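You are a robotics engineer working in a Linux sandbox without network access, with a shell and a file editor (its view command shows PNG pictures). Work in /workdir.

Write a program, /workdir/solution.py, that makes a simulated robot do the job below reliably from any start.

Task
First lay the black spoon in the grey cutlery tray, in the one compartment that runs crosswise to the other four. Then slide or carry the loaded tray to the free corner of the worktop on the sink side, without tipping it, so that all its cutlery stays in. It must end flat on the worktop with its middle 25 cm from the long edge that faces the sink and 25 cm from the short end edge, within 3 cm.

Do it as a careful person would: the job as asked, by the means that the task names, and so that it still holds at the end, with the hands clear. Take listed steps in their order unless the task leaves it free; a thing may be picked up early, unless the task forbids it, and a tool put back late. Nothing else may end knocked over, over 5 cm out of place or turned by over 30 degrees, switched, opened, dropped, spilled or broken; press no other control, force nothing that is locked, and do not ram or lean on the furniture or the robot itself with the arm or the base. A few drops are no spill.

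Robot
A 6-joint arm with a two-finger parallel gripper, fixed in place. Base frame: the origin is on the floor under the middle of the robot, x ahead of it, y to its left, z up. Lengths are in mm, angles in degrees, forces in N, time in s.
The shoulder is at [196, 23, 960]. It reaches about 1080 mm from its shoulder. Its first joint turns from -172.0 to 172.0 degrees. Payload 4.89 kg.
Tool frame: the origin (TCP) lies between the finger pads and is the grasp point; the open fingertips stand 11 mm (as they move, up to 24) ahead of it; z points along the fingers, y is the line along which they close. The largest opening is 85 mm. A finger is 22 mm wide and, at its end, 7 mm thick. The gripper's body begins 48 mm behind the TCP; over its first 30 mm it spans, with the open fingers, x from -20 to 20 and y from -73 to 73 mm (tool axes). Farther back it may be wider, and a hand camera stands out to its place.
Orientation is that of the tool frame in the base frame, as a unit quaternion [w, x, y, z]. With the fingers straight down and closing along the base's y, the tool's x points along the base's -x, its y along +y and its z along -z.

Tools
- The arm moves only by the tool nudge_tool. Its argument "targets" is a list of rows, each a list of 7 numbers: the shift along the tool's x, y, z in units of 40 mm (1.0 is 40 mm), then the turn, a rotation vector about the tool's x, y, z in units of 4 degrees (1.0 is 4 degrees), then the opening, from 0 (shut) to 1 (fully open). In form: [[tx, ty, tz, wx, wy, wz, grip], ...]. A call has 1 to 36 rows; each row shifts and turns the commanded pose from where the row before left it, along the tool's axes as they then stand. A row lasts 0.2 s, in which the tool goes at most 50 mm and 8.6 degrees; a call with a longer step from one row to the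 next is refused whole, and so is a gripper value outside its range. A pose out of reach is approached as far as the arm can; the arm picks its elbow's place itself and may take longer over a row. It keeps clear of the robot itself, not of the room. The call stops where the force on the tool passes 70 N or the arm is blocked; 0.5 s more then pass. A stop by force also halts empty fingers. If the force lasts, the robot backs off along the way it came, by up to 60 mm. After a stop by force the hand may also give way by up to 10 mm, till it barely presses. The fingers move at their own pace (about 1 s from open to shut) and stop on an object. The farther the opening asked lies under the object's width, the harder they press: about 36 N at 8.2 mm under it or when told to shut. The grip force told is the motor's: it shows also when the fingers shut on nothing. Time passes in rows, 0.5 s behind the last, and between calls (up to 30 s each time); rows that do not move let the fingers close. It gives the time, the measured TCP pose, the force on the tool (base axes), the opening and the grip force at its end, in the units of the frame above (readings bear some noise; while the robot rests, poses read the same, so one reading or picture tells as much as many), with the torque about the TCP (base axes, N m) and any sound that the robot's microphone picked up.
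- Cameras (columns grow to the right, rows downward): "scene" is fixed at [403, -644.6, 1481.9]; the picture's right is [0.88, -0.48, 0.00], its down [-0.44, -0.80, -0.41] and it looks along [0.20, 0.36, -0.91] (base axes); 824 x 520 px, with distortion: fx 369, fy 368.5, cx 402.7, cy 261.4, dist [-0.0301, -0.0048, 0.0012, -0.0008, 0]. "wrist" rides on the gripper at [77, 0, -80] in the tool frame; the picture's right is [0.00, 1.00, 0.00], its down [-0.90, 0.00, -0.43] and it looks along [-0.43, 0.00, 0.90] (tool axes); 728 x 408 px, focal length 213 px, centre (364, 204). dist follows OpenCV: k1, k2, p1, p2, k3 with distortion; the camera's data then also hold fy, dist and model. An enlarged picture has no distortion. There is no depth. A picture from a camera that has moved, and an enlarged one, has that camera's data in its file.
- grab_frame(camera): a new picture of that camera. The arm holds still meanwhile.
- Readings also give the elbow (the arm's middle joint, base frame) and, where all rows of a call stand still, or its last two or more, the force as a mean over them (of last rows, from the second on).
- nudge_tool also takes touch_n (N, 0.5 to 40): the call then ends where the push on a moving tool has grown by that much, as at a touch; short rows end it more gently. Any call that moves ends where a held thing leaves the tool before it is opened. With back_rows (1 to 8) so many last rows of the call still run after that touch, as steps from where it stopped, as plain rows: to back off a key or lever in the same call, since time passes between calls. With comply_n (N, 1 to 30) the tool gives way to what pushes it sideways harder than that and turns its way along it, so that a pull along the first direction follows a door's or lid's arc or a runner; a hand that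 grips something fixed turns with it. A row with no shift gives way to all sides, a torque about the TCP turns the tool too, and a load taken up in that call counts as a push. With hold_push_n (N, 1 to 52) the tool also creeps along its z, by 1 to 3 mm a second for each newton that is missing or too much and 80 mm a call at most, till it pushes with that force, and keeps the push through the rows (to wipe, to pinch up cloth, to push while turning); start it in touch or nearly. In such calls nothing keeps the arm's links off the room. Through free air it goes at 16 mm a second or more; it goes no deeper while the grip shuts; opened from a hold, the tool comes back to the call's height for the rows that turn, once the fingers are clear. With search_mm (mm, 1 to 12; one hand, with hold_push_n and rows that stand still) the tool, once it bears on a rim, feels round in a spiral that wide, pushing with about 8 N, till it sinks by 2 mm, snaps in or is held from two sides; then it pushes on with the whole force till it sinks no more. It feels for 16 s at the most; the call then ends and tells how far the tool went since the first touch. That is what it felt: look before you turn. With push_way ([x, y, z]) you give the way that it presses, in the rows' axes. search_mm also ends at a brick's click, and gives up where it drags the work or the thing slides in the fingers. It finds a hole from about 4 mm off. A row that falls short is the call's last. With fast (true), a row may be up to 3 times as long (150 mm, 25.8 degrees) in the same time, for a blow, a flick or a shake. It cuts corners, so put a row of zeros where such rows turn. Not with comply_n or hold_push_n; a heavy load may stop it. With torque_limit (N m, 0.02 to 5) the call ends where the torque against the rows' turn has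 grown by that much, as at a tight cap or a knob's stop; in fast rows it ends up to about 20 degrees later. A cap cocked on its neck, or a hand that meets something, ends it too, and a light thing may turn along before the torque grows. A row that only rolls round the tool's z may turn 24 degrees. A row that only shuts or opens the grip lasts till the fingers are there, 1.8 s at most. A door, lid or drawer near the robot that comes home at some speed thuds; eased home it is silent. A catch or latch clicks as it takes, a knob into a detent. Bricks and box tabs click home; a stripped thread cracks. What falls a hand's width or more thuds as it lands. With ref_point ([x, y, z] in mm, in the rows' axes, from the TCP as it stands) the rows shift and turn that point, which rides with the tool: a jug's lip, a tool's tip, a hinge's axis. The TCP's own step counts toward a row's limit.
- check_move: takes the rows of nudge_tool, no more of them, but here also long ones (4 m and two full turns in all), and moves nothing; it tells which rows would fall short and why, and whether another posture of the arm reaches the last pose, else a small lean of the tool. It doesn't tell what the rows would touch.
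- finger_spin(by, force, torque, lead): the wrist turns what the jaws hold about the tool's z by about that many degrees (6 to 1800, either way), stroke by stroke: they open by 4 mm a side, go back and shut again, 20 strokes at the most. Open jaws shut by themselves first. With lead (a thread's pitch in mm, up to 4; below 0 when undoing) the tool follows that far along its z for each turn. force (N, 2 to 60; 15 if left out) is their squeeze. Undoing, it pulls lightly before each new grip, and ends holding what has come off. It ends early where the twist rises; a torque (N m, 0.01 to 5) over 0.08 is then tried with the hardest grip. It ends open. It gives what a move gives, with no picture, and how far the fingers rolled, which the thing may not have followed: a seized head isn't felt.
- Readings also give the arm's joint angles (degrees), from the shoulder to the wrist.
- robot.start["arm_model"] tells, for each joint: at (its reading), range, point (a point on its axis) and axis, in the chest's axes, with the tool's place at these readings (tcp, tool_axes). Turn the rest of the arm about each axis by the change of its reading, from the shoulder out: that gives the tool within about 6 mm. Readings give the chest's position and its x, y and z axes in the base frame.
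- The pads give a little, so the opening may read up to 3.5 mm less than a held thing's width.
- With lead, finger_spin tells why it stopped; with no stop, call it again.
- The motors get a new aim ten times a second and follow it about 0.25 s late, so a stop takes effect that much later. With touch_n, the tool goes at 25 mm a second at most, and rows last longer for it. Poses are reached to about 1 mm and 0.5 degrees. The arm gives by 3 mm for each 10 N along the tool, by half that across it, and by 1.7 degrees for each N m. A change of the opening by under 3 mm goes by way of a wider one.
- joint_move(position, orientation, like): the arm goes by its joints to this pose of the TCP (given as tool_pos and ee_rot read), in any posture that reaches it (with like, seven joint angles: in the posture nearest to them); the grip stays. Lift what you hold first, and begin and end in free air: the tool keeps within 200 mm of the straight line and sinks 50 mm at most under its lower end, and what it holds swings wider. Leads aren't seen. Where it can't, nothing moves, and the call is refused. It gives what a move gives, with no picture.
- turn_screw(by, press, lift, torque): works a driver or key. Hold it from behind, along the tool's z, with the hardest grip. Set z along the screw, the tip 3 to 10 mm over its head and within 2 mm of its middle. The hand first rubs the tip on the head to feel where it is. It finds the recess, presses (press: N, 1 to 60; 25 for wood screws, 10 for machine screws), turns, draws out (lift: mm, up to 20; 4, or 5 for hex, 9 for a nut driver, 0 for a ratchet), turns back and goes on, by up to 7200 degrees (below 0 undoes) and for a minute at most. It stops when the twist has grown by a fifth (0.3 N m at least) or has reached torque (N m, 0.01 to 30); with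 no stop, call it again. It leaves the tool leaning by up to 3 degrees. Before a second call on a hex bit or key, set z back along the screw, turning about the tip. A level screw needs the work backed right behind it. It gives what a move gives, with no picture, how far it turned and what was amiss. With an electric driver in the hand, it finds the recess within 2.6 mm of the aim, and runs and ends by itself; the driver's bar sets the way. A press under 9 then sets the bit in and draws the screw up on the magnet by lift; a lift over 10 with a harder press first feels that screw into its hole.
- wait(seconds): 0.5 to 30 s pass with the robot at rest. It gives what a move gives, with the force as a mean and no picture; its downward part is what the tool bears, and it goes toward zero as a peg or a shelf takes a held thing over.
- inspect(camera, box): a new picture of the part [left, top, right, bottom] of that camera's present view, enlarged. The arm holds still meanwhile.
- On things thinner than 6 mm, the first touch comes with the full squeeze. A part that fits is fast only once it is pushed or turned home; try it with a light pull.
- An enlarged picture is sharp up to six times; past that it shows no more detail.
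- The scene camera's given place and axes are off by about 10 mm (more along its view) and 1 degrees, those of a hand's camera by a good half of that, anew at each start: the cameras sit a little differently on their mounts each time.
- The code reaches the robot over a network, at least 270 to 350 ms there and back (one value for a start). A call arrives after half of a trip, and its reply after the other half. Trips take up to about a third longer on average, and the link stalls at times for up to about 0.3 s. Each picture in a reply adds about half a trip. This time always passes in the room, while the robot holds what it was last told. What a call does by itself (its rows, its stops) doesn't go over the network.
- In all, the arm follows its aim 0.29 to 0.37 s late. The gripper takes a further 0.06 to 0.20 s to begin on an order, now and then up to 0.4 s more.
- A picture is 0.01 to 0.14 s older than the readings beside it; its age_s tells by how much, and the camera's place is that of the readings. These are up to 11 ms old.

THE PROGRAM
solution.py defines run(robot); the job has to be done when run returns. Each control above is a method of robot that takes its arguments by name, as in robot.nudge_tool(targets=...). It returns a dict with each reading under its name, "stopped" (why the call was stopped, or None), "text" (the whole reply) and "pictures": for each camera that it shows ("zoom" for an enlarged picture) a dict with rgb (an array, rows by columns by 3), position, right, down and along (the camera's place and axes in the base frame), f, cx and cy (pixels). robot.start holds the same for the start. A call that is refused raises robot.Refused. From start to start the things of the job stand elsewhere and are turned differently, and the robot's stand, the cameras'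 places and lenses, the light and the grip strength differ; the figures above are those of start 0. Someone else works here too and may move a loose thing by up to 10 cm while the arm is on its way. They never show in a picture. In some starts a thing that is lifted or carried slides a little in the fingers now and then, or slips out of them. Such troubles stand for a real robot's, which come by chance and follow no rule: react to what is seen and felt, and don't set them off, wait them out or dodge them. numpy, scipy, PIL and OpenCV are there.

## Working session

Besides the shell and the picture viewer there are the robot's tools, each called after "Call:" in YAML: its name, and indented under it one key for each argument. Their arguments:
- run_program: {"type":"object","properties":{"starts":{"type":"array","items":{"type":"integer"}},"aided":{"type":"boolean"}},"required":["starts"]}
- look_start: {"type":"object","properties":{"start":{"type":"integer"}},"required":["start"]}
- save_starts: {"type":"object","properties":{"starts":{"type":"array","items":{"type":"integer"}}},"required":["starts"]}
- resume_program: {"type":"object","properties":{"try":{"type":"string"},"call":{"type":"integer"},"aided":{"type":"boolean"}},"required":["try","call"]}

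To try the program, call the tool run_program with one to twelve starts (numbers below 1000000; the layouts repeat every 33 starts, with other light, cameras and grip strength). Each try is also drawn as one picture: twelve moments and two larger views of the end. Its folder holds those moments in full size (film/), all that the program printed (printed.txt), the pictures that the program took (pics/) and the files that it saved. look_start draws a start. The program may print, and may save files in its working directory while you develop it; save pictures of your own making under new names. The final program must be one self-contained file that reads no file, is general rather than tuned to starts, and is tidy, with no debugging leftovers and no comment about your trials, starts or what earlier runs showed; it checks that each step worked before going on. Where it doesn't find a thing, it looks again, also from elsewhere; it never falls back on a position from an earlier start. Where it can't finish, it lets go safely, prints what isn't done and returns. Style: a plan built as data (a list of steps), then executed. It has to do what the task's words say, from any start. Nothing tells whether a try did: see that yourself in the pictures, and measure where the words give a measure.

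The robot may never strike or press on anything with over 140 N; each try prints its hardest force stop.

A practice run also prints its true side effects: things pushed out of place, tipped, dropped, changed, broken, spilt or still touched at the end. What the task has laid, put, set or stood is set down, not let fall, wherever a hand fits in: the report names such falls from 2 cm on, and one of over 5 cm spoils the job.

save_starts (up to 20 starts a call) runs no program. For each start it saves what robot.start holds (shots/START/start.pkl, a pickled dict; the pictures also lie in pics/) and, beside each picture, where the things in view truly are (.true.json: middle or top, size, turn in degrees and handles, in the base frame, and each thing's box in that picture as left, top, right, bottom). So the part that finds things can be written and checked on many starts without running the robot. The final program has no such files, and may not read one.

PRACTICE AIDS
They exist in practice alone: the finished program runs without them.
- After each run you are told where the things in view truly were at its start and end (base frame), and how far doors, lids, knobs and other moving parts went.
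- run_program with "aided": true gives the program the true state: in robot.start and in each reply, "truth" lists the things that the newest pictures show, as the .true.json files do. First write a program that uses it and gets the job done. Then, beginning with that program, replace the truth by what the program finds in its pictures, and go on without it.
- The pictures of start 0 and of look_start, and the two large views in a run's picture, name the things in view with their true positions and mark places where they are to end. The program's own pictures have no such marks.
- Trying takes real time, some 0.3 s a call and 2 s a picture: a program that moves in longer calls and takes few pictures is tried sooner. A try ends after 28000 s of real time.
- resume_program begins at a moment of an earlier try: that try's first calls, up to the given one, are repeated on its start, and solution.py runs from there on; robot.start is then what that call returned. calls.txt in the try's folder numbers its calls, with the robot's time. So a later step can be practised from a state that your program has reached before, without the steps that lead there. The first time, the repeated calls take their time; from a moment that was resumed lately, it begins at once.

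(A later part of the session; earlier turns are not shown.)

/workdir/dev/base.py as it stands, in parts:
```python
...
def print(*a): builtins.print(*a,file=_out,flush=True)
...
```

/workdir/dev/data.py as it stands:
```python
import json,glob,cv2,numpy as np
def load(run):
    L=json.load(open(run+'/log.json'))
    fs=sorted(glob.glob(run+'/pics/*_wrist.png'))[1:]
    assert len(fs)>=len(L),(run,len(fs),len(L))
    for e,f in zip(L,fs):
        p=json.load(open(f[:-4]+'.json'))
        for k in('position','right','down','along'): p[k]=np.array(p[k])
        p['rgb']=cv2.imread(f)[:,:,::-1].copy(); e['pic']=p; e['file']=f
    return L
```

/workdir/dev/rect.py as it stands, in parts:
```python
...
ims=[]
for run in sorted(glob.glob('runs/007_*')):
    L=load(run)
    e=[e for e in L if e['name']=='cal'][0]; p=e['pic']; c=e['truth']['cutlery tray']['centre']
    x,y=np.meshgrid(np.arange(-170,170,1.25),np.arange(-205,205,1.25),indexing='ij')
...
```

View /workdir/dev/m.png

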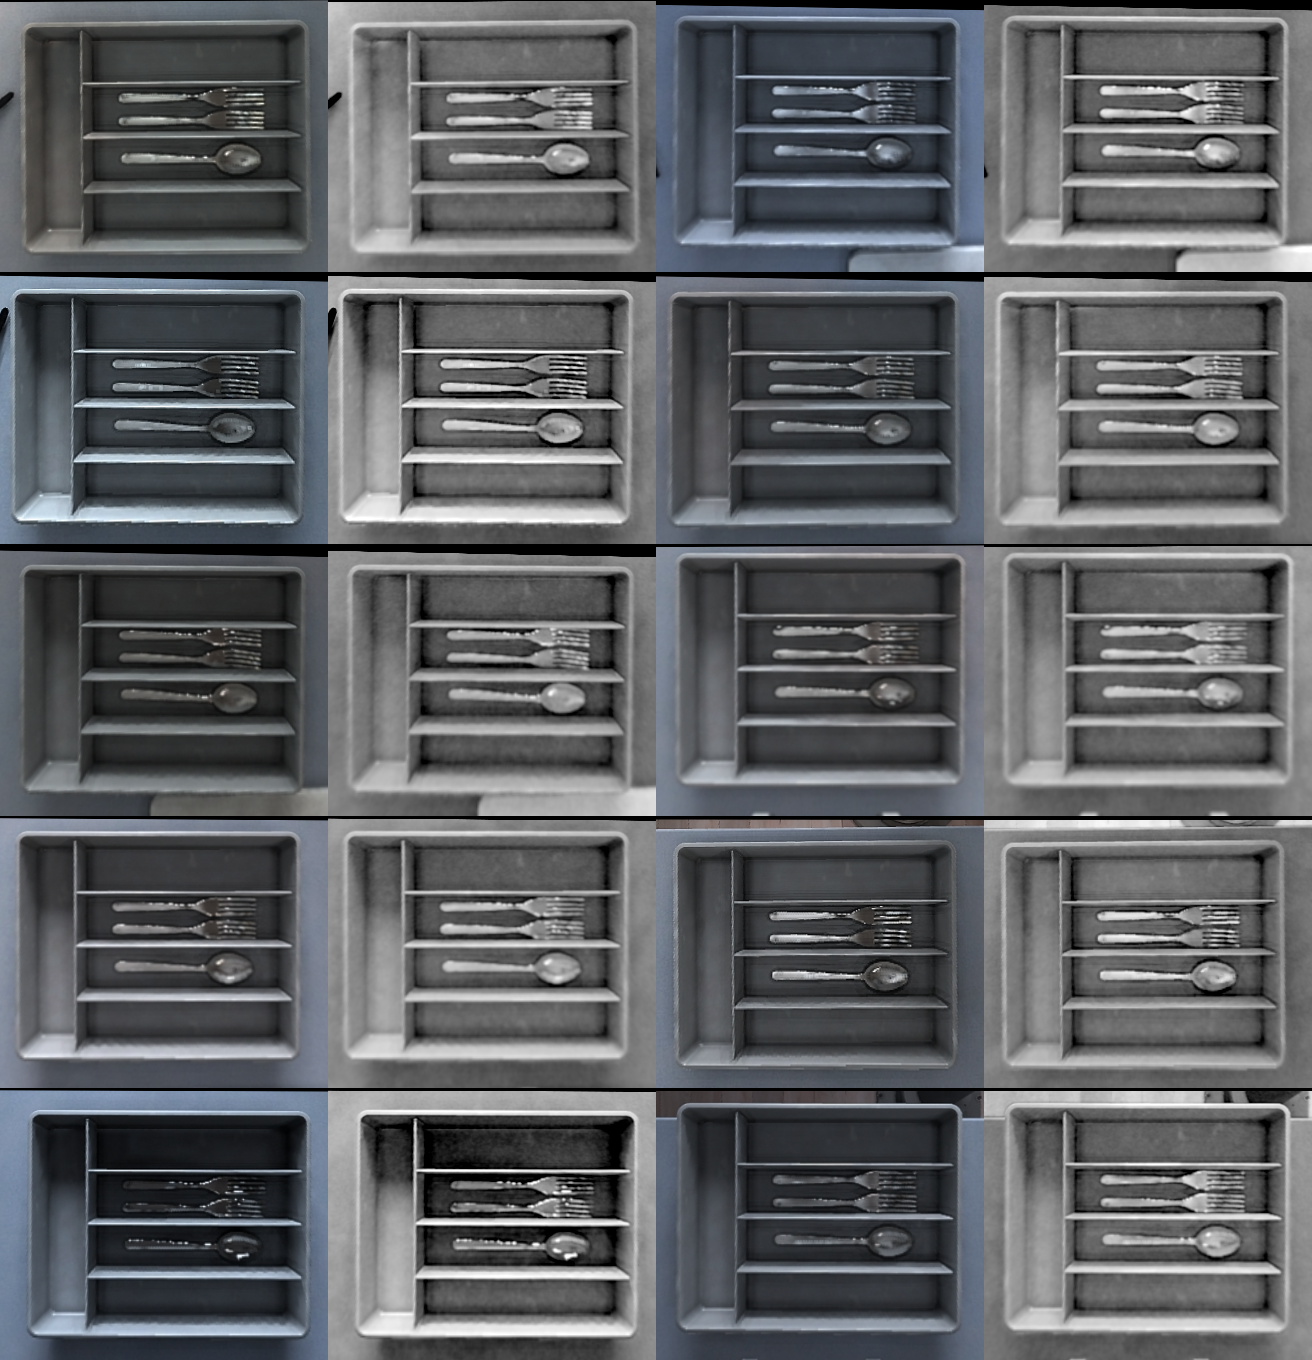

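```bash
cd /workdir && cat > dev/v1.py <<'E'
import cv2, numpy as np
from dataclasses import dataclass, replace
from scipy.optimize import least_squares
from scipy.spatial.transform import Rotation
from scipy.ndimage import gaussian_filter1d
UP=np.array([0,0,1.])
def heading(d): return np.array([np.cos(np.radians(d)),np.sin(np.radians(d)),0.])
FREE_ROWS=220
class View:
    def __init__(s,pic,mount=np.zeros(6)):
        s.pic=pic
        log=np.log(cv2.GaussianBlur(pic['rgb'].astype(np.float32),(0,0),0.6)+8)
        s.light=log.mean(2); s.blue=log[...,2]-log[...,0]; s.grey=s.light-3*s.blue
        s.set_mount(mount)
    def set_mount(s,m):
        A=np.column_stack([s.pic[k] for k in('right','down','along')])
        s.eye=s.pic['position']+A@m[:3]; s.axes=A@Rotation.from_rotvec(m[3:],degrees=True).as_matrix()
    def project(s,X):
        d=(X-s.eye)@s.axes
        return s.pic['f']*d[...,:2]/np.maximum(d[...,2:],1e-3)+[s.pic['cx']-.5,s.pic['cy']-.5]
    def sample(s,layer,X):
        uv=s.project(X).astype(np.float32)
        v=cv2.remap(layer[:FREE_ROWS],uv.reshape(-1,uv.shape[-2],2),None,cv2.INTER_LINEAR,borderValue=np.nan)
        return v.reshape(uv.shape[:-1])
@dataclass
class Tray:
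    centre: np.ndarray
    yaw: float
    @property
    def axes(s): return np.array([heading(s.yaw),heading(s.yaw+90),UP])
    def world(s,l): return s.centre+np.asarray(l)@s.axes
    def local(s,w): return (w-s.centre)@s.axes.T
# dims: rim outer u, v, rim width, rim z, divider spacing, cross v, half thickness, divider z
D0=np.array([144.5,179.5,5.5,49.,68.,-108.,1.2,47.])
def edges(D):
    ou,ov,rw,rz,sp,cv,ht,dz=D
    out=[]
    def line(axis,at,lo,hi,z,sign,always,kind):
        n=int(round((hi-lo)/45))
        for t in lo+(np.arange(n)+.5)*(hi-lo)/n:
            p=[t,t,z]; p[axis]=at; nn=[0,0,0]; nn[axis]=sign
            out.append((p,nn,always,kind))
    for sg in(-1,1):
        line(0,sg*ou,-160,160,rz,sg,True,0); line(1,sg*ov,-130,130,rz,sg,True,1)
        line(0,sg*(ou-rw),-160,160,rz,-sg,False,2); line(1,sg*(ov-rw),-130,130,rz,-sg,False,3)
        for k in(-1,0,1): line(0,k*sp+sg*ht,-105,165,dz,sg,False,5+k)
        line(1,cv+sg*ht,-135,135,dz,sg,False,7)
    return [np.array(x) for x in zip(*out)]
def measure(v,tray,E,reach):
    P,N,always,kind=E
    X=tray.world(P); n=N@tray.axes; t=np.cross(UP,n)
    away=((X-v.eye)*n).sum(1)
    keep=np.where(always,away>-0.15*(v.eye[2]-X[:,2]),away>0)
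    off=np.arange(-reach-2,reach+2.01,0.5)
    G=X[:,None,None]+n[:,None,None]*off[:,None,None]+t[:,None,None]*np.linspace(-20,20,15)[:,None]
    prof=v.sample(v.grey,G).mean(2)
    keep&=np.isfinite(prof).all(1)
    uv=v.project(X); T=v.project(X+t)-uv; T/=np.linalg.norm(T,axis=1,keepdims=True); Nn=np.stack([-T[:,1],T[:,0]],1)
    scale=np.abs(((v.project(X+n)-uv)*Nn).sum(1))
    fall=-gaussian_filter1d(np.nan_to_num(prof),1.2,axis=1,order=1,mode='nearest')*2/np.maximum(scale,1e-3)[:,None]
    w=fall*np.exp(-.5*(off/reach)**2)
    k=np.argmax(w[:,2:-2],1)+2; i=np.arange(len(k))
    a,b,c=fall[i,k-1],fall[i,k],fall[i,k+1]
    d=off[k]+0.5*np.clip(0.5*(a-c)/np.minimum(a-2*b+c,-1e-6),-1,1)
    good=keep&(b>0.02)&(scale>0.25)
    return dict(view=v,idx=i[good],uv=v.project(X+n*d[:,None])[good],n=Nn[good],seen=int(keep.sum()),b=b[good],scale=scale[good])
def resid(m,tray,E): return ((m['view'].project(tray.world(E[0][m['idx']]))-m['uv'])*m['n']).sum(1)
E
cat > dev/fit1.py <<'E'
import sys; sys.path.insert(0,'dev')
from v1 import *; from data import *
import pickle
runs=sorted(glob.glob('runs/007_*'))+['runs/006_start0']
D=D0.copy(); S=[]
for run in runs:
    L=load(run); es=[e for e in L if e['name'] in('cal','survey')]
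    c=np.array(es[-1]['truth']['cutlery tray']['centre'],float); c[2]=914
    S.append(dict(run=run,views=[View(e['pic']) for e in es],tray=Tray(c,0.),m=np.zeros(6)))
for it,reach in enumerate((12,8,5,3,3,2.5,2.5)):
    E=edges(D)
    for s in S:
        s['M']=[measure(v,s['tray'],E,reach) for v in s['views']]
        def f(m):
            for v in s['views']: v.set_mount(m)
            return np.concatenate([resid(M,s['tray'],E) for M in s['M']]+[m/np.array([5,5,5,.5,.5,.5])])
        s['m']=least_squares(f,s['m'],loss='cauchy',f_scale=reach/6).x; f(s['m'])
    if it>=2:
        def g(d):
            E=edges(d); return np.concatenate([resid(M,s['tray'],E) for s in S for M in s['M']])
        def g2(x):
            for k,s in enumerate(S):
                for v in s['views']: v.set_mount(x[8+6*k:14+6*k])
            return np.concatenate([g(x[:8]),(x[8:].reshape(-1,6)/np.array([5,5,5,.5,.5,.5])).ravel()*.3])
        x=least_squares(g2,np.concatenate([D]+[s['m'] for s in S]),loss='cauchy',f_scale=.4,max_nfev=8).x; g2(x)
        D=x[:8]
        for k,s in enumerate(S): s['m']=x[8+6*k:14+6*k]
        print(np.round(D,2))
E=edges(D)
for s in S:
    r=np.concatenate([resid(M,s['tray'],E) for M in s['M']])
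    print(s['run'],np.round(s['m'],2),len(r),np.round(np.percentile(np.abs(r),[50,90]),2),[ (len(M['idx']),M['seen']) for M in s['M']])
for k in range(8):
    r=np.concatenate([(resid(M,s['tray'],E)/M['scale'])[E[3][M['idx']]==k] for s in S for M in s['M']])
    b=np.concatenate([M['b'][E[3][M['idx']]==k] for s in S for M in s['M']])
    print(k,len(r),np.round(np.percentile(np.abs(r),[50,90]),2),np.round(np.percentile(b,[10,50,90]),2))
pickle.dump({s['run']:s['m'] for s in S},open('dev/mounts.pkl','wb'))
E
time python3 dev/fit1.py
```

```text
[ 145.35  180.04    7.5    46.43   68.14 -105.46    1.85   43.85]
[ 145.35  180.09    7.55   45.98   68.15 -105.46    1.89   43.47]
[ 145.35  180.06    7.53   46.07   68.16 -105.44    1.9    43.5 ]
[ 145.35  180.07    7.54   45.98   68.16 -105.45    1.91   43.44]
[ 145.35  180.07    7.54   45.96   68.16 -105.43    1.91   43.43]
runs/007_start1 [-0.55 -0.94  4.02  0.41 -0.43  0.37] 258 [0.2  0.61] [(44, 44), (31, 31), (50, 50), (40, 40), (30, 30), (40, 41), (23, 23)]
runs/007_start10 [ 1.41  5.55  4.07  0.34  0.49 -0.21] 252 [0.2  0.83] [(22, 22), (43, 43), (56, 56), (41, 41), (27, 27), (40, 40), (23, 23)]
runs/007_start15 [ 7.74 -6.65  7.19 -0.62  0.06 -0.22] 251 [0.23 1.16] [(19, 19), (50, 50), (49, 50), (40, 40), (30, 30), (40, 40), (23, 23)]
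runs/007_start17 [ 3.23 -1.86  6.83  0.4   0.34  0.49] 245 [0.44 1.27] [(10, 10), (57, 57), (49, 50), (40, 40), (27, 27), (40, 40), (22, 22)]
runs/007_start19 [-0.36 -4.43 -2.33 -0.52  0.34 -0.13] 244 [0.3  0.79] [(7, 7), (52, 53), (49, 50), (40, 40), (30, 30), (42, 42), (24, 24)]
runs/007_start2 [-1.25  4.67  9.12 -0.64  0.09 -0.03] 249 [0.38 1.27] [(50, 50), (19, 19), (50, 50), (41, 41), (27, 27), (40, 40), (22, 22)]
runs/007_start22 [ 7.11  5.25  1.8  -0.15  0.09 -0.04] 252 [0.3 0.8] [(28, 28), (42, 43), (49, 50), (41, 41), (29, 29), (40, 41), (23, 23)]
runs/007_start3 [ 8.92 -0.96 -4.8   0.21 -0.47  0.18] 263 [0.24 0.66] [(44, 44), (31, 31), (50, 50), (42, 42), (30, 30), (42, 42), (24, 24)]
runs/007_start4 [-6.04  1.31 -4.23  0.17 -0.03 -0.2 ] 252 [0.44 1.38] [(22, 22), (43, 43), (50, 50), (43, 43), (30, 30), (41, 42), (23, 24)]
runs/007_start7 [ 2.33  6.91  2.7   0.11 -0.15 -0.3 ] 245 [0.2  0.92] [(50, 50), (10, 10), (50, 50), (42, 42), (28, 28), (42, 42), (23, 23)]
runs/006_start0 [ 2.81  2.36 -0.5   0.18  0.03 -0.25] 249 [0.38 1.26] [(19, 19), (46, 47), (49, 50), (41, 42), (30, 30), (41, 42), (23, 24)]
0 577 [0.9  2.07] [0.23 0.35 0.6 ]
1 548 [0.45 1.26] [0.07 0.14 0.23]
2 77 [0.39 0.94] [0.3  0.42 0.85]Traceback (most recent call last):
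  File "/workdir/dev/fit1.py", line 36, in <module>
    print(k,len(r),np.round(np.percentile(np.abs(r),[50,90]),2),np.round(np.percentile(b,[10,50,90]),2))
                            ~~~~~~~~~~~~~^^^^^^^^^^^^^^^^^^^
    return _quantile_unchecked(
        a, q, axis, out, overwrite_input, method, keepdims, weights)
    return _ureduce(a,
                    func=_quantile_ureduce_func,
    ...<5 lines>...
                    overwrite_input=overwrite_input,
                    method=method)
    r = func(a, **kwargs)
    result = _quantile(arr,
                       quantiles=q,
    ...<2 lines>...
                       out=out,
                       weights=wgt)
    slices_having_nans = np.isnan(arr[-1, ...])
                                  ~~~^^^^^^^^^
IndexError: index -1 is out of bounds for axis 0 with size 0

real	0m48.063s
user	0m50.959s
sys	0m0.922s
```

```bash
cd /workdir && cat > dev/fit2.py <<'E'
import sys; sys.path.insert(0,'dev')
from v1 import *; from data import *
import pickle
Ms=pickle.load(open('dev/mounts.pkl','rb'))
D=np.array([145.35,180.07,7.54,46,68.16,-105.43,1.9,43.43]); E=edges(D)
for run,m0 in Ms.items():
    L=load(run); es=[e for e in L if e['name'] in('cal','survey')]
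    c=np.array(es[-1]['truth']['cutlery tray']['centre'],float); c[2]=914; tray=Tray(c,0.)
    V=[View(e['pic'],m0) for e in es]; M=[measure(v,tray,E,3) for v in V]
    def f(x):
        out=[]
        for v,m in zip(V,M):
            v.set_mount(x[:6]); uv=v.project(tray.world(E[0][m['idx']])+[x[8],x[9],x[10]]); d=(uv-[363.5,203.5]); r2=(d**2).sum(1,keepdims=True)/212.6**2
            uv=[363.5,203.5]+d*(1+x[6]/100+x[7]/100*r2)
            out.append(((uv-m['uv'])*m['n']).sum(1))
        return np.concatenate(out+[x[:6]/np.array([5,5,5,.5,.5,.5])*.3])
    r0=f(np.r_[m0,0,0,0,0,0])
    x=least_squares(f,np.r_[m0,0,0,0,0,0],loss='cauchy',f_scale=.4).x; r=f(x)
    per=[]
    for v,m in list(zip(V,M))[2:]:
        v.set_mount(m0)
        s=least_squares(lambda y:resid(m,Tray(c+y[:3],y[3]),E),np.zeros(4),loss='cauchy',f_scale=.4)
        per.append(np.round(np.r_[s.x,np.median(np.abs(s.fun))],1).tolist())
    print(run[-7:],np.round(x,1),np.round([np.median(np.abs(r0)),np.median(np.abs(r))],2),per)
E
time python3 dev/fit2.py
```

```text
Traceback (most recent call last):
  File "/workdir/dev/fit2.py", line 4, in <module>
    Ms=pickle.load(open('dev/mounts.pkl','rb'))
                   ~~~~^^^^^^^^^^^^^^^^^^^^^^^
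FileNotFoundError: [Errno 2] No such file or directory: 'dev/mounts.pkl'

real	0m1.104s
user	0m1.156s
sys	0m0.109s
```

```bash
cd /workdir && sed -i 's/^    print(k,len(r),/    if len(r): print(k,len(r),/' dev/fit1.py && python3 dev/fit1.py | tail -7 && python3 dev/fit2.py
```

```text
0 577 [0.9  2.07] [0.23 0.35 0.6 ]
1 548 [0.45 1.26] [0.07 0.14 0.23]
2 77 [0.39 0.94] [0.3  0.42 0.85]
4 418 [0.43 1.94] [0.36 0.53 0.94]
5 414 [0.36 1.23] [0.39 0.56 0.97]
6 379 [0.43 1.16] [0.37 0.52 0.89]
7 347 [0.33 1.5 ] [0.08 0.22 0.53]
_start1 [-1.1 -0.2  2.4  0.5 -0.4  0.4  0.2  0.1 -0.2 -0.4  1.4] [0.19 0.15] [[-0.1, -0.2, -0.1, -0.0, 0.1], [-0.5, -0.2, 0.5, 0.1, 0.1], [0.0, -0.1, -0.0, -0.0, 0.2], [-0.1, -0.8, 0.6, 0.0, 0.1], [-0.2, -0.3, -0.2, -0.1, 0.2]]
start10 [ 1.9  6.6  1.3  0.4  0.4 -0.2  0.3  0.3 -0.   0.2  1.5] [0.19 0.18] [[-0.1, 0.1, 0.1, 0.0, 0.2], [0.2, 0.3, 0.7, 0.0, 0.2], [-0.0, 0.3, -0.0, 0.0, 0.2], [-0.1, 0.0, 0.1, 0.0, 0.1], [-0.2, 0.6, -0.8, -0.1, 0.1]]
start15 [ 8.6 -6.7  7.4 -0.6 -0.1 -0.3 -0.1 -0.1 -0.3 -0.6 -0.3] [0.22 0.17] [[-0.2, -0.4, -0.9, 0.0, 0.2], [-0.4, 0.3, -0.5, -0.1, 0.1], [-0.8, -0.2, 0.9, -0.1, 0.2], [-0.2, -1.6, -1.5, -0.1, 0.1], [0.1, 0.3, 0.8, -0.1, 0.1]]
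start17 [ 3.  -2.   6.5  0.6  0.4  0.4  0.1  0.3 -1.6 -0.4 -0.6] [0.46 0.18] [[-0.2, -0.5, -0.1, -0.1, 0.1], [-1.8, 1.1, 0.8, -0.1, 0.1], [-0.3, -0.1, -0.3, -0.1, 0.4], [-1.8, -1.9, 0.6, -0.1, 0.1], [-2.2, -0.5, -0.2, -0.3, 0.1]]
start19 [-0.1 -3.2 -4.7 -0.3  0.3 -0.2  0.3  0.6 -0.6 -0.7  0.4] [0.3  0.18] [[0.1, -0.6, -0.8, -0.0, 0.1], [-0.9, -0.2, 0.1, -0.0, 0.1], [-0.5, -0.2, -0.5, -0.2, 0.3], [-0.2, -1.7, 0.5, -0.0, 0.1], [-0.7, -0.5, -0.6, -0.2, 0.1]]
_start2 [-3.1  6.6  6.1 -0.3  0.2  0.   0.5  0.2 -0.8 -1.2  1.7] [0.38 0.25] [[-0.1, -0.5, -0.7, -0.0, 0.2], [-1.6, -0.3, 0.8, 0.1, 0.1], [-0.5, 0.0, -0.9, 0.0, 0.2], [0.0, -2.2, 1.5, 0.0, 0.2], [-0.5, -2.2, -0.4, -0.1, 0.1]]
start22 [ 7.7  6.4 -0.3 -0.1  0.1 -0.  -0.1  0.3  0.1  0.5  2.2] [0.3  0.25] [[-0.2, 0.1, -0.4, 0.0, 0.2], [0.2, 0.0, 0.5, 0.1, 0.3], [0.0, 0.2, 0.1, -0.0, 0.3], [0.3, 1.0, 0.9, 0.1, 0.2], [-0.0, 1.1, 0.4, -0.0, 0.1]]
_start3 [10.  -0.5 -7.7  0.2 -0.6  0.2  0.5  0.2  0.4  0.2  1.1] [0.23 0.19] [[0.4, 0.3, -0.2, 0.1, 0.2], [0.6, 0.0, 0.2, 0.1, 0.2], [-0.2, -0.1, 0.2, -0.0, 0.3], [0.4, 0.3, -0.1, 0.0, 0.1], [-0.3, 0.7, -0.9, -0.1, 0.2]]
_start4 [-7.5  0.5 -3.5  0.2  0.1 -0.2 -0.2 -0.2 -0.9 -0.7 -0.2] [0.43 0.3 ] [[-0.7, -0.4, -1.2, -0.1, 0.1], [-1.7, 0.1, 0.3, -0.0, 0.3], [-0.2, -0.1, -0.0, -0.1, 0.1], [-0.7, -1.8, 0.9, 0.0, 0.3], [-1.1, -1.3, 0.4, -0.1, 0.3]]
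_start7 [ 2.3  8.7  1.3  0.1 -0.1 -0.3 -0.6 -0.1 -0.3 -0.3  3.4] [0.2  0.17] [[-0.2, -0.4, -0.7, 0.0, 0.1], [-0.3, -0.0, 0.6, 0.0, 0.2], [-0.9, -0.1, 0.4, -0.0, 0.3], [-0.3, -0.3, -0.7, -0.1, 0.1], [-0.2, -0.2, 0.0, -0.2, 0.2]]
_start0 [ 2.7  1.6 -2.9  0.   0.1 -0.3 -0.1  0.3 -1.2  0.2  1.6] [0.39 0.39] [[-1.4, 0.1, -0.4, -0.1, 0.3], [-1.6, 0.1, -0.0, -0.0, 0.2], [-0.1, 0.3, -0.2, -0.0, 0.3], [-1.9, 0.0, 0.1, 0.1, 0.3], [-2.1, 0.1, 0.1, 0.0, 0.2]]
```

```bash
cd /workdir && cat > dev/p1_head.py <<'E'
"""Lay the black spoon in the cutlery tray, then slide the tray to the worktop's free corner.

Everything is found with the hand camera, by fitting the known outlines of the tray, the spoon
and the worktop's corner to its pictures. The robot stands in the aisle on the sink side, with
the worktop's free end to its left. Lengths are in mm, angles in degrees, forces in N.
"""
import copy
import itertools
from dataclasses import dataclass, field, replace
from typing import Callable

import cv2
import numpy as np
from scipy.ndimage import gaussian_filter1d, maximum_filter
from scipy.optimize import least_squares
from scipy.spatial.transform import Rotation

UP = np.array([0.0, 0.0, 1.0])

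# The job.
GOAL_INSET = 250.0
GOAL_TOLERANCE = 12.0
USUAL_WORKTOP_HEIGHT = 914.0  # only to aim the first look; the height is then measured

# The tray, from the middle of its underside; the crosswise compartment lies toward -y.
TRAY_HALF = np.array([145.0, 180.0])
RIM_WIDTH, RIM_HEIGHT = 7.5, 50.0
DIVIDERS_X, CROSS_DIVIDER_Y, DIVIDER_HEIGHT = (0.0, -68.0, 68.0), -105.5, 47.0
FLOOR_HEIGHT = 4.0
COMPARTMENT_Y = -139.0

# The spoon, from the surface under its middle; the bowl lies toward +x.
SPOON_HALF_LENGTH = 101.0
BOWL = np.array([73.5, 0.0, 11.0])
BOWL_RADII = np.array([27.5, 20.0])
HANDLE_X = (-101.0, -90.0, -70.0, -50.0, -30.0, -10.0, 10.0, 30.0, 46.0)
HANDLE_Z = (2.0, 3.0, 6.0, 10.0, 14.0, 17.5, 19.5, 16.0, 11.0)
HANDLE_HALF_WIDTH = (3.0, 5.3, 5.3, 4.6, 3.8, 3.2, 2.7, 2.6, 3.5)

# The arm and its hand.
SHOULDER = np.array([60.0, 0.0, 960.0])
WRIST_SIDE, WRIST_LINK, HAND_LENGTH = 134.0, 100.0, 242.0
LONGEST_STRETCH = 803.0  # shoulder to wrist, with the elbow still a little bent
WRIST_RANGE = 165.0
FULL_OPENING = 85.0
FINGERTIP = np.array([0.0, 0.0, 24.0])
FINGER_OUT = (0.0, 7.0, 11.0, 18.0, 23.0, 32.0)  # a finger's outer side: so far from its pad ...
FINGER_UP = (0.0, 0.0, 34.0, 40.0, 41.5, 43.0)  # ... it is so far behind the tip
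CAMERA = np.array([77.0, 0.0, -80.0])
SIGHT = np.array([-0.12, 0.0, 0.99])  # the middle of what the camera sees past the fingers
FREE_ROWS = 220  # picture rows that the fingers never cover
MOUNT_SLACK = np.array([5.0, 5.0, 5.0, 0.5, 0.5, 0.5])


class Setback(Exception):
    """A step did not work out."""


# ---------------------------------------------------------------- geometry

def turn(order, *angles):
    return Rotation.from_euler(order, angles, degrees=True).as_matrix().reshape(3, 3)


def nearest(angle, reference, period=360.0):
    return angle - period * round((angle - reference) / period)


def unit(vectors):
    return vectors / np.linalg.norm(vectors, axis=-1, keepdims=True)


@dataclass(frozen=True)
class Pose:
    """A frame: its origin, and its axes as the columns of a matrix."""
    origin: np.ndarray
    axes: np.ndarray

    @classmethod
    def level(cls, origin, yaw):
        return cls(np.asarray(origin, float), turn("z", yaw))

    @property
    def yaw(self):
        return np.degrees(np.arctan2(self.axes[1, 0], self.axes[0, 0]))

    def world(self, points):
        return self.origin + np.asarray(points) @ self.axes.T

    def local(self, points):
        return (np.asarray(points) - self.origin) @ self.axes

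    def shifted(self, by):
        return Pose(self.origin + by, self.axes)

    def carrying(self, inner):
        """The pose in the base frame of a frame given in this one."""
        return Pose(self.world(inner.origin), self.axes @ inner.axes)

    def inverse(self):
        return Pose(-self.origin @ self.axes, self.axes.T)

E
cat > dev/p2_vision.py <<'E'

# ---------------------------------------------------------------- seeing

class View:
    """A picture of the hand camera, with layers that hardly depend on the light."""

    def __init__(self, picture, mount):
        self.picture = picture
        log = np.log(cv2.GaussianBlur(picture["rgb"].astype(np.float32), (0, 0), 0.6) + 8.0)
        light, blue = log.mean(axis=2), log[..., 2] - log[..., 0]
        self.layers = {"dark": -light, "worktop": 3.0 * blue, "tray": light - 3.0 * blue}
        self.told = Pose(np.asarray(picture["position"], float),
                         np.column_stack([picture[k] for k in ("right", "down", "along")]))
        self.camera = self.told
        self.camera = self.mounted(mount).camera

    def mounted(self, mount):
        """The same view, with the camera shifted and turned on its mount."""
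        view = copy.copy(self)
        twist = Rotation.from_rotvec(mount[3:], degrees=True).as_matrix()
        view.camera = self.told.carrying(Pose(mount[:3], twist))
        return view

    def project(self, points):
        rays = self.camera.local(points)
        centre = np.array([self.picture["cx"], self.picture["cy"]]) - 0.5
        return self.picture["f"] * rays[..., :2] / np.maximum(rays[..., 2:], 1e-3) + centre

    def sample(self, layer, points):
        """The layer's values where these points show; NaN where they are out of sight."""
        pixels = np.clip(self.project(points), -9.0, 9999.0).astype(np.float32)
        values = cv2.remap(self.layers[layer][:FREE_ROWS], pixels.reshape(-1, *pixels.shape[-2:]),
                           None, cv2.INTER_LINEAR, borderValue=np.nan)
        return values.reshape(pixels.shape[:-1])

    def plan_grid(self, height, yaw, cell, radius):
        """A level square grid of points under the camera, at that height."""
        ticks = np.arange(-radius, radius + cell / 2, cell)
        x, y = np.meshgrid(ticks, ticks, indexing="ij")
        under = Pose.level([*self.camera.origin[:2], height], yaw)
        return under.world(np.dstack([x, y, np.zeros_like(x)]))


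@dataclass(frozen=True)
class Outline:
    """Short pieces of edge on a thing; across each, the layer falls along the normal."""
    layer: str
    points: np.ndarray
    normals: np.ndarray
    piece: float
    least_fall: float
    far_side_only: bool  # a piece shows only where its normal points away from the camera


def straight_edges(layer, lines, least_fall, piece=45.0):
    """An outline of lines (axis of the normal, its sign, place, from, to, height)."""
    points, normals = [], []
    for axis, sign, place, start, end, height in lines:
        count = round((end - start) / piece)
        for along in start + (np.arange(count) + 0.5) * (end - start) / count:
            points.append([along, place, height] if axis else [place, along, height])
            normals.append(sign * np.eye(3)[axis])
    return Outline(layer, np.array(points), np.array(normals), piece, least_fall, True)


def tray_outline():
    rim, divider, half_thick = RIM_HEIGHT - 3.0, DIVIDER_HEIGHT - 2.5, 1.9  # edges are rounded
    lines = []
    for sign in (-1, 1):
        for axis in (0, 1):
            run = TRAY_HALF[1 - axis] - 18.0
            lines.append((axis, sign, sign * TRAY_HALF[axis], -run, run, rim))
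            lines.append((axis, -sign, sign * (TRAY_HALF[axis] - RIM_WIDTH), -run, run, rim))
        lines += [(0, sign, x + sign * half_thick, -103.0, 165.0, divider) for x in DIVIDERS_X]
        lines.append((1, sign, CROSS_DIVIDER_Y + sign * half_thick, -135.0, 135.0, divider))
    return straight_edges("tray", lines, 0.04)


def corner_outline():
    """The worktop's corner: x runs in from the long edge, y out over the end edge."""
    lines = [(0, -1, 0.0, -580.0, -40.0, -3.0), (1, 1, 0.0, 40.0, 400.0, -3.0)]
    return straight_edges("worktop", lines, 0.04)


def handle_points(x):
    x = np.asarray(x, float)
    return np.stack([x, np.zeros_like(x), np.interp(x, HANDLE_X, HANDLE_Z)], axis=-1)


def spoon_outline():
    x = np.arange(-88.0, 40.0, 11.0)
    across = np.interp(x, HANDLE_X, HANDLE_HALF_WIDTH)[:, None] * [0.0, 1.0, 0.0]
    around = np.radians(np.arange(-150.0, 151.0, 20.0))
    circle = np.column_stack([np.cos(around), np.sin(around), np.zeros_like(around)])
    points = [handle_points(x) + across, handle_points(x) - across,
              BOWL + circle * [*BOWL_RADII, 0.0], handle_points([-SPOON_HALF_LENGTH])]
    normals = [unit(across), -unit(across), unit(circle / [*BOWL_RADII, 1.0]), [[-1.0, 0.0, 0.0]]]
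    return Outline("dark", np.vstack(points), np.vstack(normals), 6.0, 0.06, False)


TRAY, CORNER, SPOON = tray_outline(), corner_outline(), spoon_outline()


@dataclass(frozen=True)
class Edges:
    """The pieces of an outline that are in sight in one view, and the edges found near them."""
    points: np.ndarray
    pixels: np.ndarray
    normals: np.ndarray  # in the picture
    scale: np.ndarray  # pixels per mm across the edge
    found: np.ndarray

    def misfit(self, view, pose):
        return np.sum((view.project(pose.world(self.points)) - self.pixels) * self.normals, axis=1)


def find_edges(view, outline, pose, reach):
    """Look for each piece's edge, up to `reach` either way from where the pose puts it."""
    points, normals = pose.world(outline.points), outline.normals @ pose.axes.T
    tangents = np.cross(pose.axes[:, 2], normals)
    offsets = np.arange(-reach - 2.0, reach + 2.1, 0.5)
    along = np.linspace(-0.45, 0.45, 13) * outline.piece
    patches = (points[:, None, None] + normals[:, None, None] * offsets[:, None, None]
               + tangents[:, None, None] * along[:, None])
    profiles = view.sample(outline.layer, patches).mean(axis=2)

    pixels = view.project(points)
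    across = unit(view.project(points + tangents) - pixels + 1e-9) @ [[0.0, 1.0], [-1.0, 0.0]]
    scale = np.abs(np.sum((view.project(points + normals) - pixels) * across, axis=1))
    seen = np.isfinite(profiles).all(axis=1) & (scale > 0.22)
    if outline.far_side_only:
        seen &= np.sum((points - view.camera.origin) * normals, axis=1) > 0.0

    fall = -2.0 * gaussian_filter1d(profiles[seen], 1.2, axis=1, order=1, mode="nearest")
    peak = np.argmax((fall * np.exp(-0.5 * (offsets / reach) ** 2))[:, 1:-1], axis=1) + 1
    before, top, after = (fall[np.arange(len(peak)), peak + k] for k in (-1, 0, 1))
    curve = np.minimum(before - 2.0 * top + after, -1e-6)
    offset = offsets[peak] + 0.5 * np.clip(0.5 * (before - after) / curve, -1.0, 1.0)
    return Edges(outline.points[seen], view.project(points[seen] + normals[seen] * offset[:, None]),
                 across[seen], scale[seen], top / scale[seen] > outline.least_fall)


@dataclass(frozen=True)
class Fit:
    pose: Pose
    mount: np.ndarray
    seen: int  # pieces of the outline in sight
    match: float  # the share of them that lie on an edge, in the worst view

    def good(self, seen, match=0.7):
        return self.seen >= seen and self.match >= match


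def fit(views, outline, guess, slack, reaches, mount=None):
    """Fit the outline's pose to the views, and with `mount` the camera's mount as well.

    The slack says how far x, y, z, yaw and pitch may be expected to stray from the guess.
    """
    slack = np.concatenate([slack, MOUNT_SLACK * (mount is not None)])
    free = slack > 0.0

    def unpack(amounts):
        change = np.zeros(len(slack))
        change[free] = amounts * slack[free]
        pose = Pose(guess.origin + change[:3], guess.axes @ turn("ZY", *change[3:5]))
        if mount is None:
            return pose, None, views
        return pose, mount + change[5:], [view.mounted(mount + change[5:]) for view in views]

    def residuals(amounts, edges):
        pose, _, posed = unpack(amounts)
        misfits = [e.misfit(view, pose)[e.found] for e, view in zip(edges, posed)]
        return np.concatenate([*misfits, 0.4 * amounts])

    amounts = np.zeros(free.sum())
    for reach in reaches:
        pose, _, posed = unpack(amounts)
        edges = [find_edges(view, outline, pose, reach) for view in posed]
        amounts = least_squares(residuals, amounts, args=(edges,), loss="cauchy",
                                f_scale=reach / 5.0, max_nfev=15).x

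    pose, new_mount, posed = unpack(amounts)
    edges = [find_edges(view, outline, pose, 5.0) for view in posed]
    hits = [e.found & (np.abs(e.misfit(view, pose)) < np.maximum(1.3, 2.2 * e.scale))
            for e, view in zip(edges, posed)]
    match = min(hit.mean() if len(hit) else 0.0 for hit in hits)
    return Fit(pose, new_mount, sum(map(len, hits)), match)


def search(view, outline, height, yaws):
    """The level pose at that height where an outline of straight edges shows best."""
    cell, radius, margin = 4.0, 700.0, 150
    size = int(2 * radius / cell) + 1
    ticks = np.arange(size) - size // 2
    best_score, best = -1.0, None
    for yaw in yaws:
        grid = view.plan_grid(height + outline.points[:, 2].mean(), yaw, cell, radius)
        plan = view.sample(outline.layer, grid)
        falls = {}
        for axis in (0, 1):
            away = np.expand_dims(np.sign(ticks), 1 - axis).astype(np.float32)
            fall = np.tanh(np.nan_to_num(-np.gradient(plan, axis=axis) * away) / 0.08)
            fall = cv2.blur(fall, (11, 1) if axis == 0 else (1, 11))
            fall = cv2.dilate(fall, np.ones((2, 1) if axis == 0 else (1, 2)))
            for sign in (-1, 1):
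                falls[axis, sign] = np.pad(fall * (away == sign), margin)
        score = np.zeros((size, size), np.float32)
        for point, normal in zip(outline.points, outline.normals):
            axis = int(abs(normal[1]))
            i, j = np.round(point[:2] / cell).astype(int) + margin
            score += falls[axis, int(normal[axis])][i:i + size, j:j + size]
        peak = np.unravel_index(np.argmax(score), score.shape)
        if score[peak] > best_score:
            best_score, best = score[peak], Pose.level([*grid[peak][:2], height], yaw)
    return best


def spoon_guesses(view, height):
    """Level poses at that height where a dark bowl has a dark line running from it."""
    cell = 3.0
    grid = view.plan_grid(height + BOWL[2], 0.0, cell, 600.0)
    plan = view.sample("dark", grid)
    inside = cv2.blur(np.nan_to_num(plan, nan=-9.0), (7, 7))
    outside = cv2.blur(np.nan_to_num(plan, nan=0.0), (3, 3))
    ring = [np.roll(outside, np.round(turn("z", a)[:2, 0] * 36.0 / cell).astype(int), (0, 1))
            for a in range(0, 360, 30)]
    blob = inside - np.sort(ring, axis=0)[-4]
    peaks = np.argwhere((blob == maximum_filter(blob, 13)) & (blob > 0.25))
    peaks = sorted(map(tuple, peaks), key=lambda peak: -blob[peak])[:6]

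    line = handle_points(np.arange(-85.0, 36.0, 8.0)) - BOWL
    strip = line[:, None] + np.array([-11.0, -2.0, 0.0, 2.0, 11.0])[:, None] * [0.0, 1.0, 0.0]
    yaws = np.arange(0.0, 360.0, 2.0)
    strips = np.array([strip @ turn("z", yaw).T for yaw in yaws])
    guesses = []
    for peak in peaks:
        dark = view.sample("dark", grid[peak] + strips)
        ridge = dark[..., 1:4].max(axis=-1) - np.maximum(dark[..., 0], dark[..., 4])
        score = np.clip(np.nan_to_num(ridge), -0.2, 0.6).mean(axis=1)
        if score.max() > 0.08:
            bowl = Pose.level(grid[peak], yaws[np.argmax(score)])
            guesses.append(replace(bowl, origin=bowl.world(-BOWL)))
    return guesses

E
cat > dev/t_vis.py <<'E'
import sys,time; sys.path.insert(0,'dev')
exec(open('dev/p1_head.py').read()+open('dev/p2_vision.py').read())
from data import load
import glob,pickle
np.set_printoptions(precision=1,suppress=True,linewidth=170)
def err(p,t,per=360): return np.r_[p.origin-[*t['centre'][:2],914],nearest(p.yaw-t['yaw'],0,per)]
out={}
for run in sys.argv[1:]:
    L=load(run); T=L[2]['truth']; tt=dict(T['cutlery tray']); tt['yaw']-=180
    print(run); ok=None
    for e in L[:2]:
        v=View(e['pic'],np.zeros(6)); t=time.time(); g=search(v,TRAY,914,range(0,360,3)); t=time.time()-t
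        f=fit([v],TRAY,g,[30,30,10,5,0],(10,5,3))
        print('  search',err(g,tt),'fit',err(f.pose,tt),f.seen,round(f.match,2),round(t,1))
        if ok is None and f.good(25): ok=f,v
    C=[View(e['pic'],np.zeros(6)) for e in L if e['name']=='cal']
    for sel in ((0,1,2,3,4),(1,2,3)):
        t=time.time(); f=fit([ok[1]]+[C[i] for i in sel],TRAY,ok[0].pose,[20,20,20,3,0],(14,9,5,3),np.zeros(6))
        print('  cal',err(f.pose,tt),f.mount,f.seen,round(f.match,2),round(time.time()-t,1))
        if len(sel)==5: m=f.mount; z=f.pose.origin[2]
    out[run]=(m,z)
    e=[e for e in L if e['name']=='corner'][0]; v=View(e['pic'],m); w=e['truth']['peninsula worktop']['top']
    g=search(v,CORNER,z,range(-30,31,3)); f=fit([v],CORNER,g,[30,30,0,5,0],(10,5,4))
    print('  corner',g.origin-[w[0]-415,w[1]+770,914],f.pose.origin-[w[0]-415,w[1]+770,914],round(f.pose.yaw,2),f.seen,round(f.match,2))
pickle.dump(out,open('dev/cal.pkl','wb'))
E
python3 dev/t_vis.py runs/007_* runs/006_start0
```

```text
runs/007_start1
  search [2.1 9.9 0.  0. ] fit [0.5 3.6 6.  0.5] 31 1.0 3.9
  search [6.3 5.7 0.  0. ] fit [-0.1  1.5  3.7  0.6] 31 0.97 4.1
  cal [-0.3 -0.3  3.7 -0.1] [-0.8  1.   0.   0.4 -0.4  0.4] 214 0.98 0.4
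  cal [-0.3 -0.5  4.1 -0.1] [-1.2  0.7 -0.3  0.4 -0.4  0.5] 141 0.98 0.3
  corner [-1.5 -0.9  3.7] [-0.3 -2.4  3.7] 0.06 17 1.0
runs/007_start10
  search [-70.6  -3.5   0.    0. ] fit [-74.6  -5.2   1.   -0.3] 31 0.65 4.0
  search [ 0.6 -3.6  0.   0. ] fit [-4.  -4.2 -0.6 -0.4] 43 1.0 3.8
  cal [-0.1  0.2 -0.5  0.1] [ 0.9  5.4  3.5  0.3  0.6 -0.3] 229 0.9 0.4
  cal [-0.1  0.1 -0.9  0.1] [ 0.4  5.   3.8  0.3  0.7 -0.3] 151 0.9 0.3
  corner [ 1.1  1.7 -0.5] [-0.7 -0.8 -0.5] 0.14 18 1.0
runs/007_start15
  search [-96.3  -5.6   0.    0. ] fit [-94.   -8.    5.9  -0.1] 37 0.32 3.1
  search [ 0.5 25.1  0.   0. ] fit [-3.3 24.   7.3 -0.3] 48 0.77 3.1
  cal [-0.8 24.6 -3.3  0.9] [ 8.1 -7.4  8.3 -0.6  0.3 -1.2] 229 0.64 0.3
  cal [-0.7 24.3  2.  -0.4] [ 6.9 -5.6  3.2 -0.7  0.   0.1] 156 0.62 0.3
  corner [-32.  -14.5  -3.3] [-32.3  -2.6  -3.3] 1.07 17 0.29
runs/007_start17
  search [-128.    -0.5    0.     0. ] fit [-141.2   -5.7   15.2    0.3] 31 0.26 3.5
  search [ 3.4 -4.3  0.   0. ] fit [-0.4 -6.1  5.7  0.2] 50 1.0 3.5
  cal [-1.6 -0.4 -2.9 -0.1] [ 3.  -2.9  8.4  0.6  0.4  0.4] 228 0.84 0.3
  cal [-2.2 -0.4  0.2 -0. ] [ 3.3 -3.2  4.8  0.3  0.3  0.3] 154 0.84 0.2
  corner [-28.3  -9.2  -2.9] [-28.3  -1.5  -2.9] -0.06 16 0.25
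runs/007_start19
  search [-284.   -6.    0.   90.] fit [-279.    -8.7   11.5   88. ] 44 0.18 3.6
  search [ 2.9 -0.9  0.   0. ] fit [ 1.5 -2.8 -1.9 -0.5] 45 0.98 3.2
  cal [-0.7 -0.7 -0.7 -0.2] [-0.1 -3.7 -2.7 -0.4  0.2 -0.1] 230 0.9 0.3
  cal [-0.7 -0.9 -1.1 -0.3] [-1.5 -4.  -2.2 -0.4  0.4  0. ] 156 0.9 0.2
  corner [-30.5 -10.2  -0.7] [-30.5  -1.8  -0.7] -0.14 17 0.29
runs/007_start2
  search [-12.5   6.5   0.    0. ] fit [-12.9   0.6   4.1  -0.2] 50 1.0 3.7
  search [192.9  29.5   0.  180. ] fit [195.9  28.4  10.2 179.1] 57 0.3 3.7
  cal [ -0.9  -1.3 -12.4   0. ] [-2.5  0.6 19.5 -0.4  0.1 -0. ] 227 0.9 0.4
  cal [-1.5 -1.4  5.9  0.1] [-2.6  7.4  2.4 -0.5  0.1 -0.1] 156 0.95 0.3
  corner [ -0.7  -1.5 -12.4] [ -0.3  -4.9 -12.4] -0.05 19 1.0
runs/007_start22
  search [-5.4 -1.8  0.   0. ] fit [-6.2 -6.9 -1.7 -0. ] 22 1.0 3.9
  search [-1.5 -4.9  0.   0. ] fit [-6.1 -7.9 -2.6 -0. ] 43 0.98 3.7
  cal [-0.   0.7  2.7 -0.1] [ 7.3  6.4 -1.4 -0.3  0.1  0.1] 227 0.93 0.3
  cal [-0.2  0.4  2.1  0. ] [ 6.7  5.7 -1.2 -0.3  0.2 -0. ] 154 0.98 0.2
  corner [-1.5  2.9  2.7] [-0.6 -0.2  2.7] 0.02 17 1.0
runs/007_start3
  search [ 5.8 -3.4  0.   0. ] fit [ 3.8 -4.6 -3.6  0.3] 38 1.0 3.9
  search [13.1 -4.7  0.   0. ] fit [ 5.2 -7.1 -2.6  0.4] 31 0.9 3.6
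  cal [ 0.3  0.2 -0.9 -0.1] [ 9.5 -1.4 -5.1  0.1 -0.6  0.3] 225 0.94 0.4
  cal [ 0.3 -0.  -1.6 -0.4] [ 8.  -1.2 -3.9  0.2 -0.5  0.7] 151 0.95 0.3
  corner [ -19.2 -235.1   -0.9] [ -19.2 -235.1   -0.9] 3.0 12 0.33
runs/007_start4
  search [-65.1   9.5   0.    0. ] fit [-67.5   7.   -5.2  -0.5] 31 0.65 4.4
  search [7.6 7.7 0.  0. ] fit [ 3.4  6.5 -6.8 -0.2] 43 1.0 4.3
  cal [-1.  -0.7 -1.7  0.1] [-8.2  0.3 -3.5  0.2  0.2 -0.2] 236 0.92 0.5
  cal [-1.8 -1.1 -1.5  0.3] [-8.6 -0.8 -4.4  0.   0.3 -0.4] 163 0.98 0.3
  corner [-25.3  -9.4  -1.7] [-25.3  -2.4  -1.7] -0.21 17 0.29
runs/007_start7
  search [-3.4  1.9  0.   0. ] fit [-7.2 -0.3 -3.2 -0.2] 50 1.0 3.4
  search [-9.6  3.9  0.   0. ] fit [ -9.5  -4.5 -14.2  -0.9] 16 0.81 3.7
  cal [-0.3 -0.1  0.8 -0.1] [ 2.3  7.8  1.1  0.1 -0.2 -0.2] 232 0.85 0.4
  cal [-0.5 -0.1 -0.2 -0.2] [ 2.6  6.9  1.6  0.1 -0.3 -0.2] 159 0.88 0.3
  corner [-0.5 -3.5  0.8] [ 0.3 -1.1  0.8] -0.18 18 1.0
runs/006_start0
  search [-130.5    0.7    0.     0. ] fit [-127.2   -0.1  -22.4   -0.2] 43 0.37 4.3
  search [ 1.9 -1.7  0.   0. ] fit [-0.  -2.2 -2.1 -0.4] 45 0.98 4.1
  cal [-1.3  0.4 -1.6  0.6] [ 1.9  0.1 -0.8 -0.1  0.4 -0.7] 230 0.95 0.5
  cal [-2.   0.  -0.4  0.6] [ 1.3 -0.3 -2.3 -0.2  0.4 -0.8] 156 0.85 0.3
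  corner [-28.6  -6.9  -1.6] [-28.6  -0.6  -1.6] 0.67 17 0.29
```

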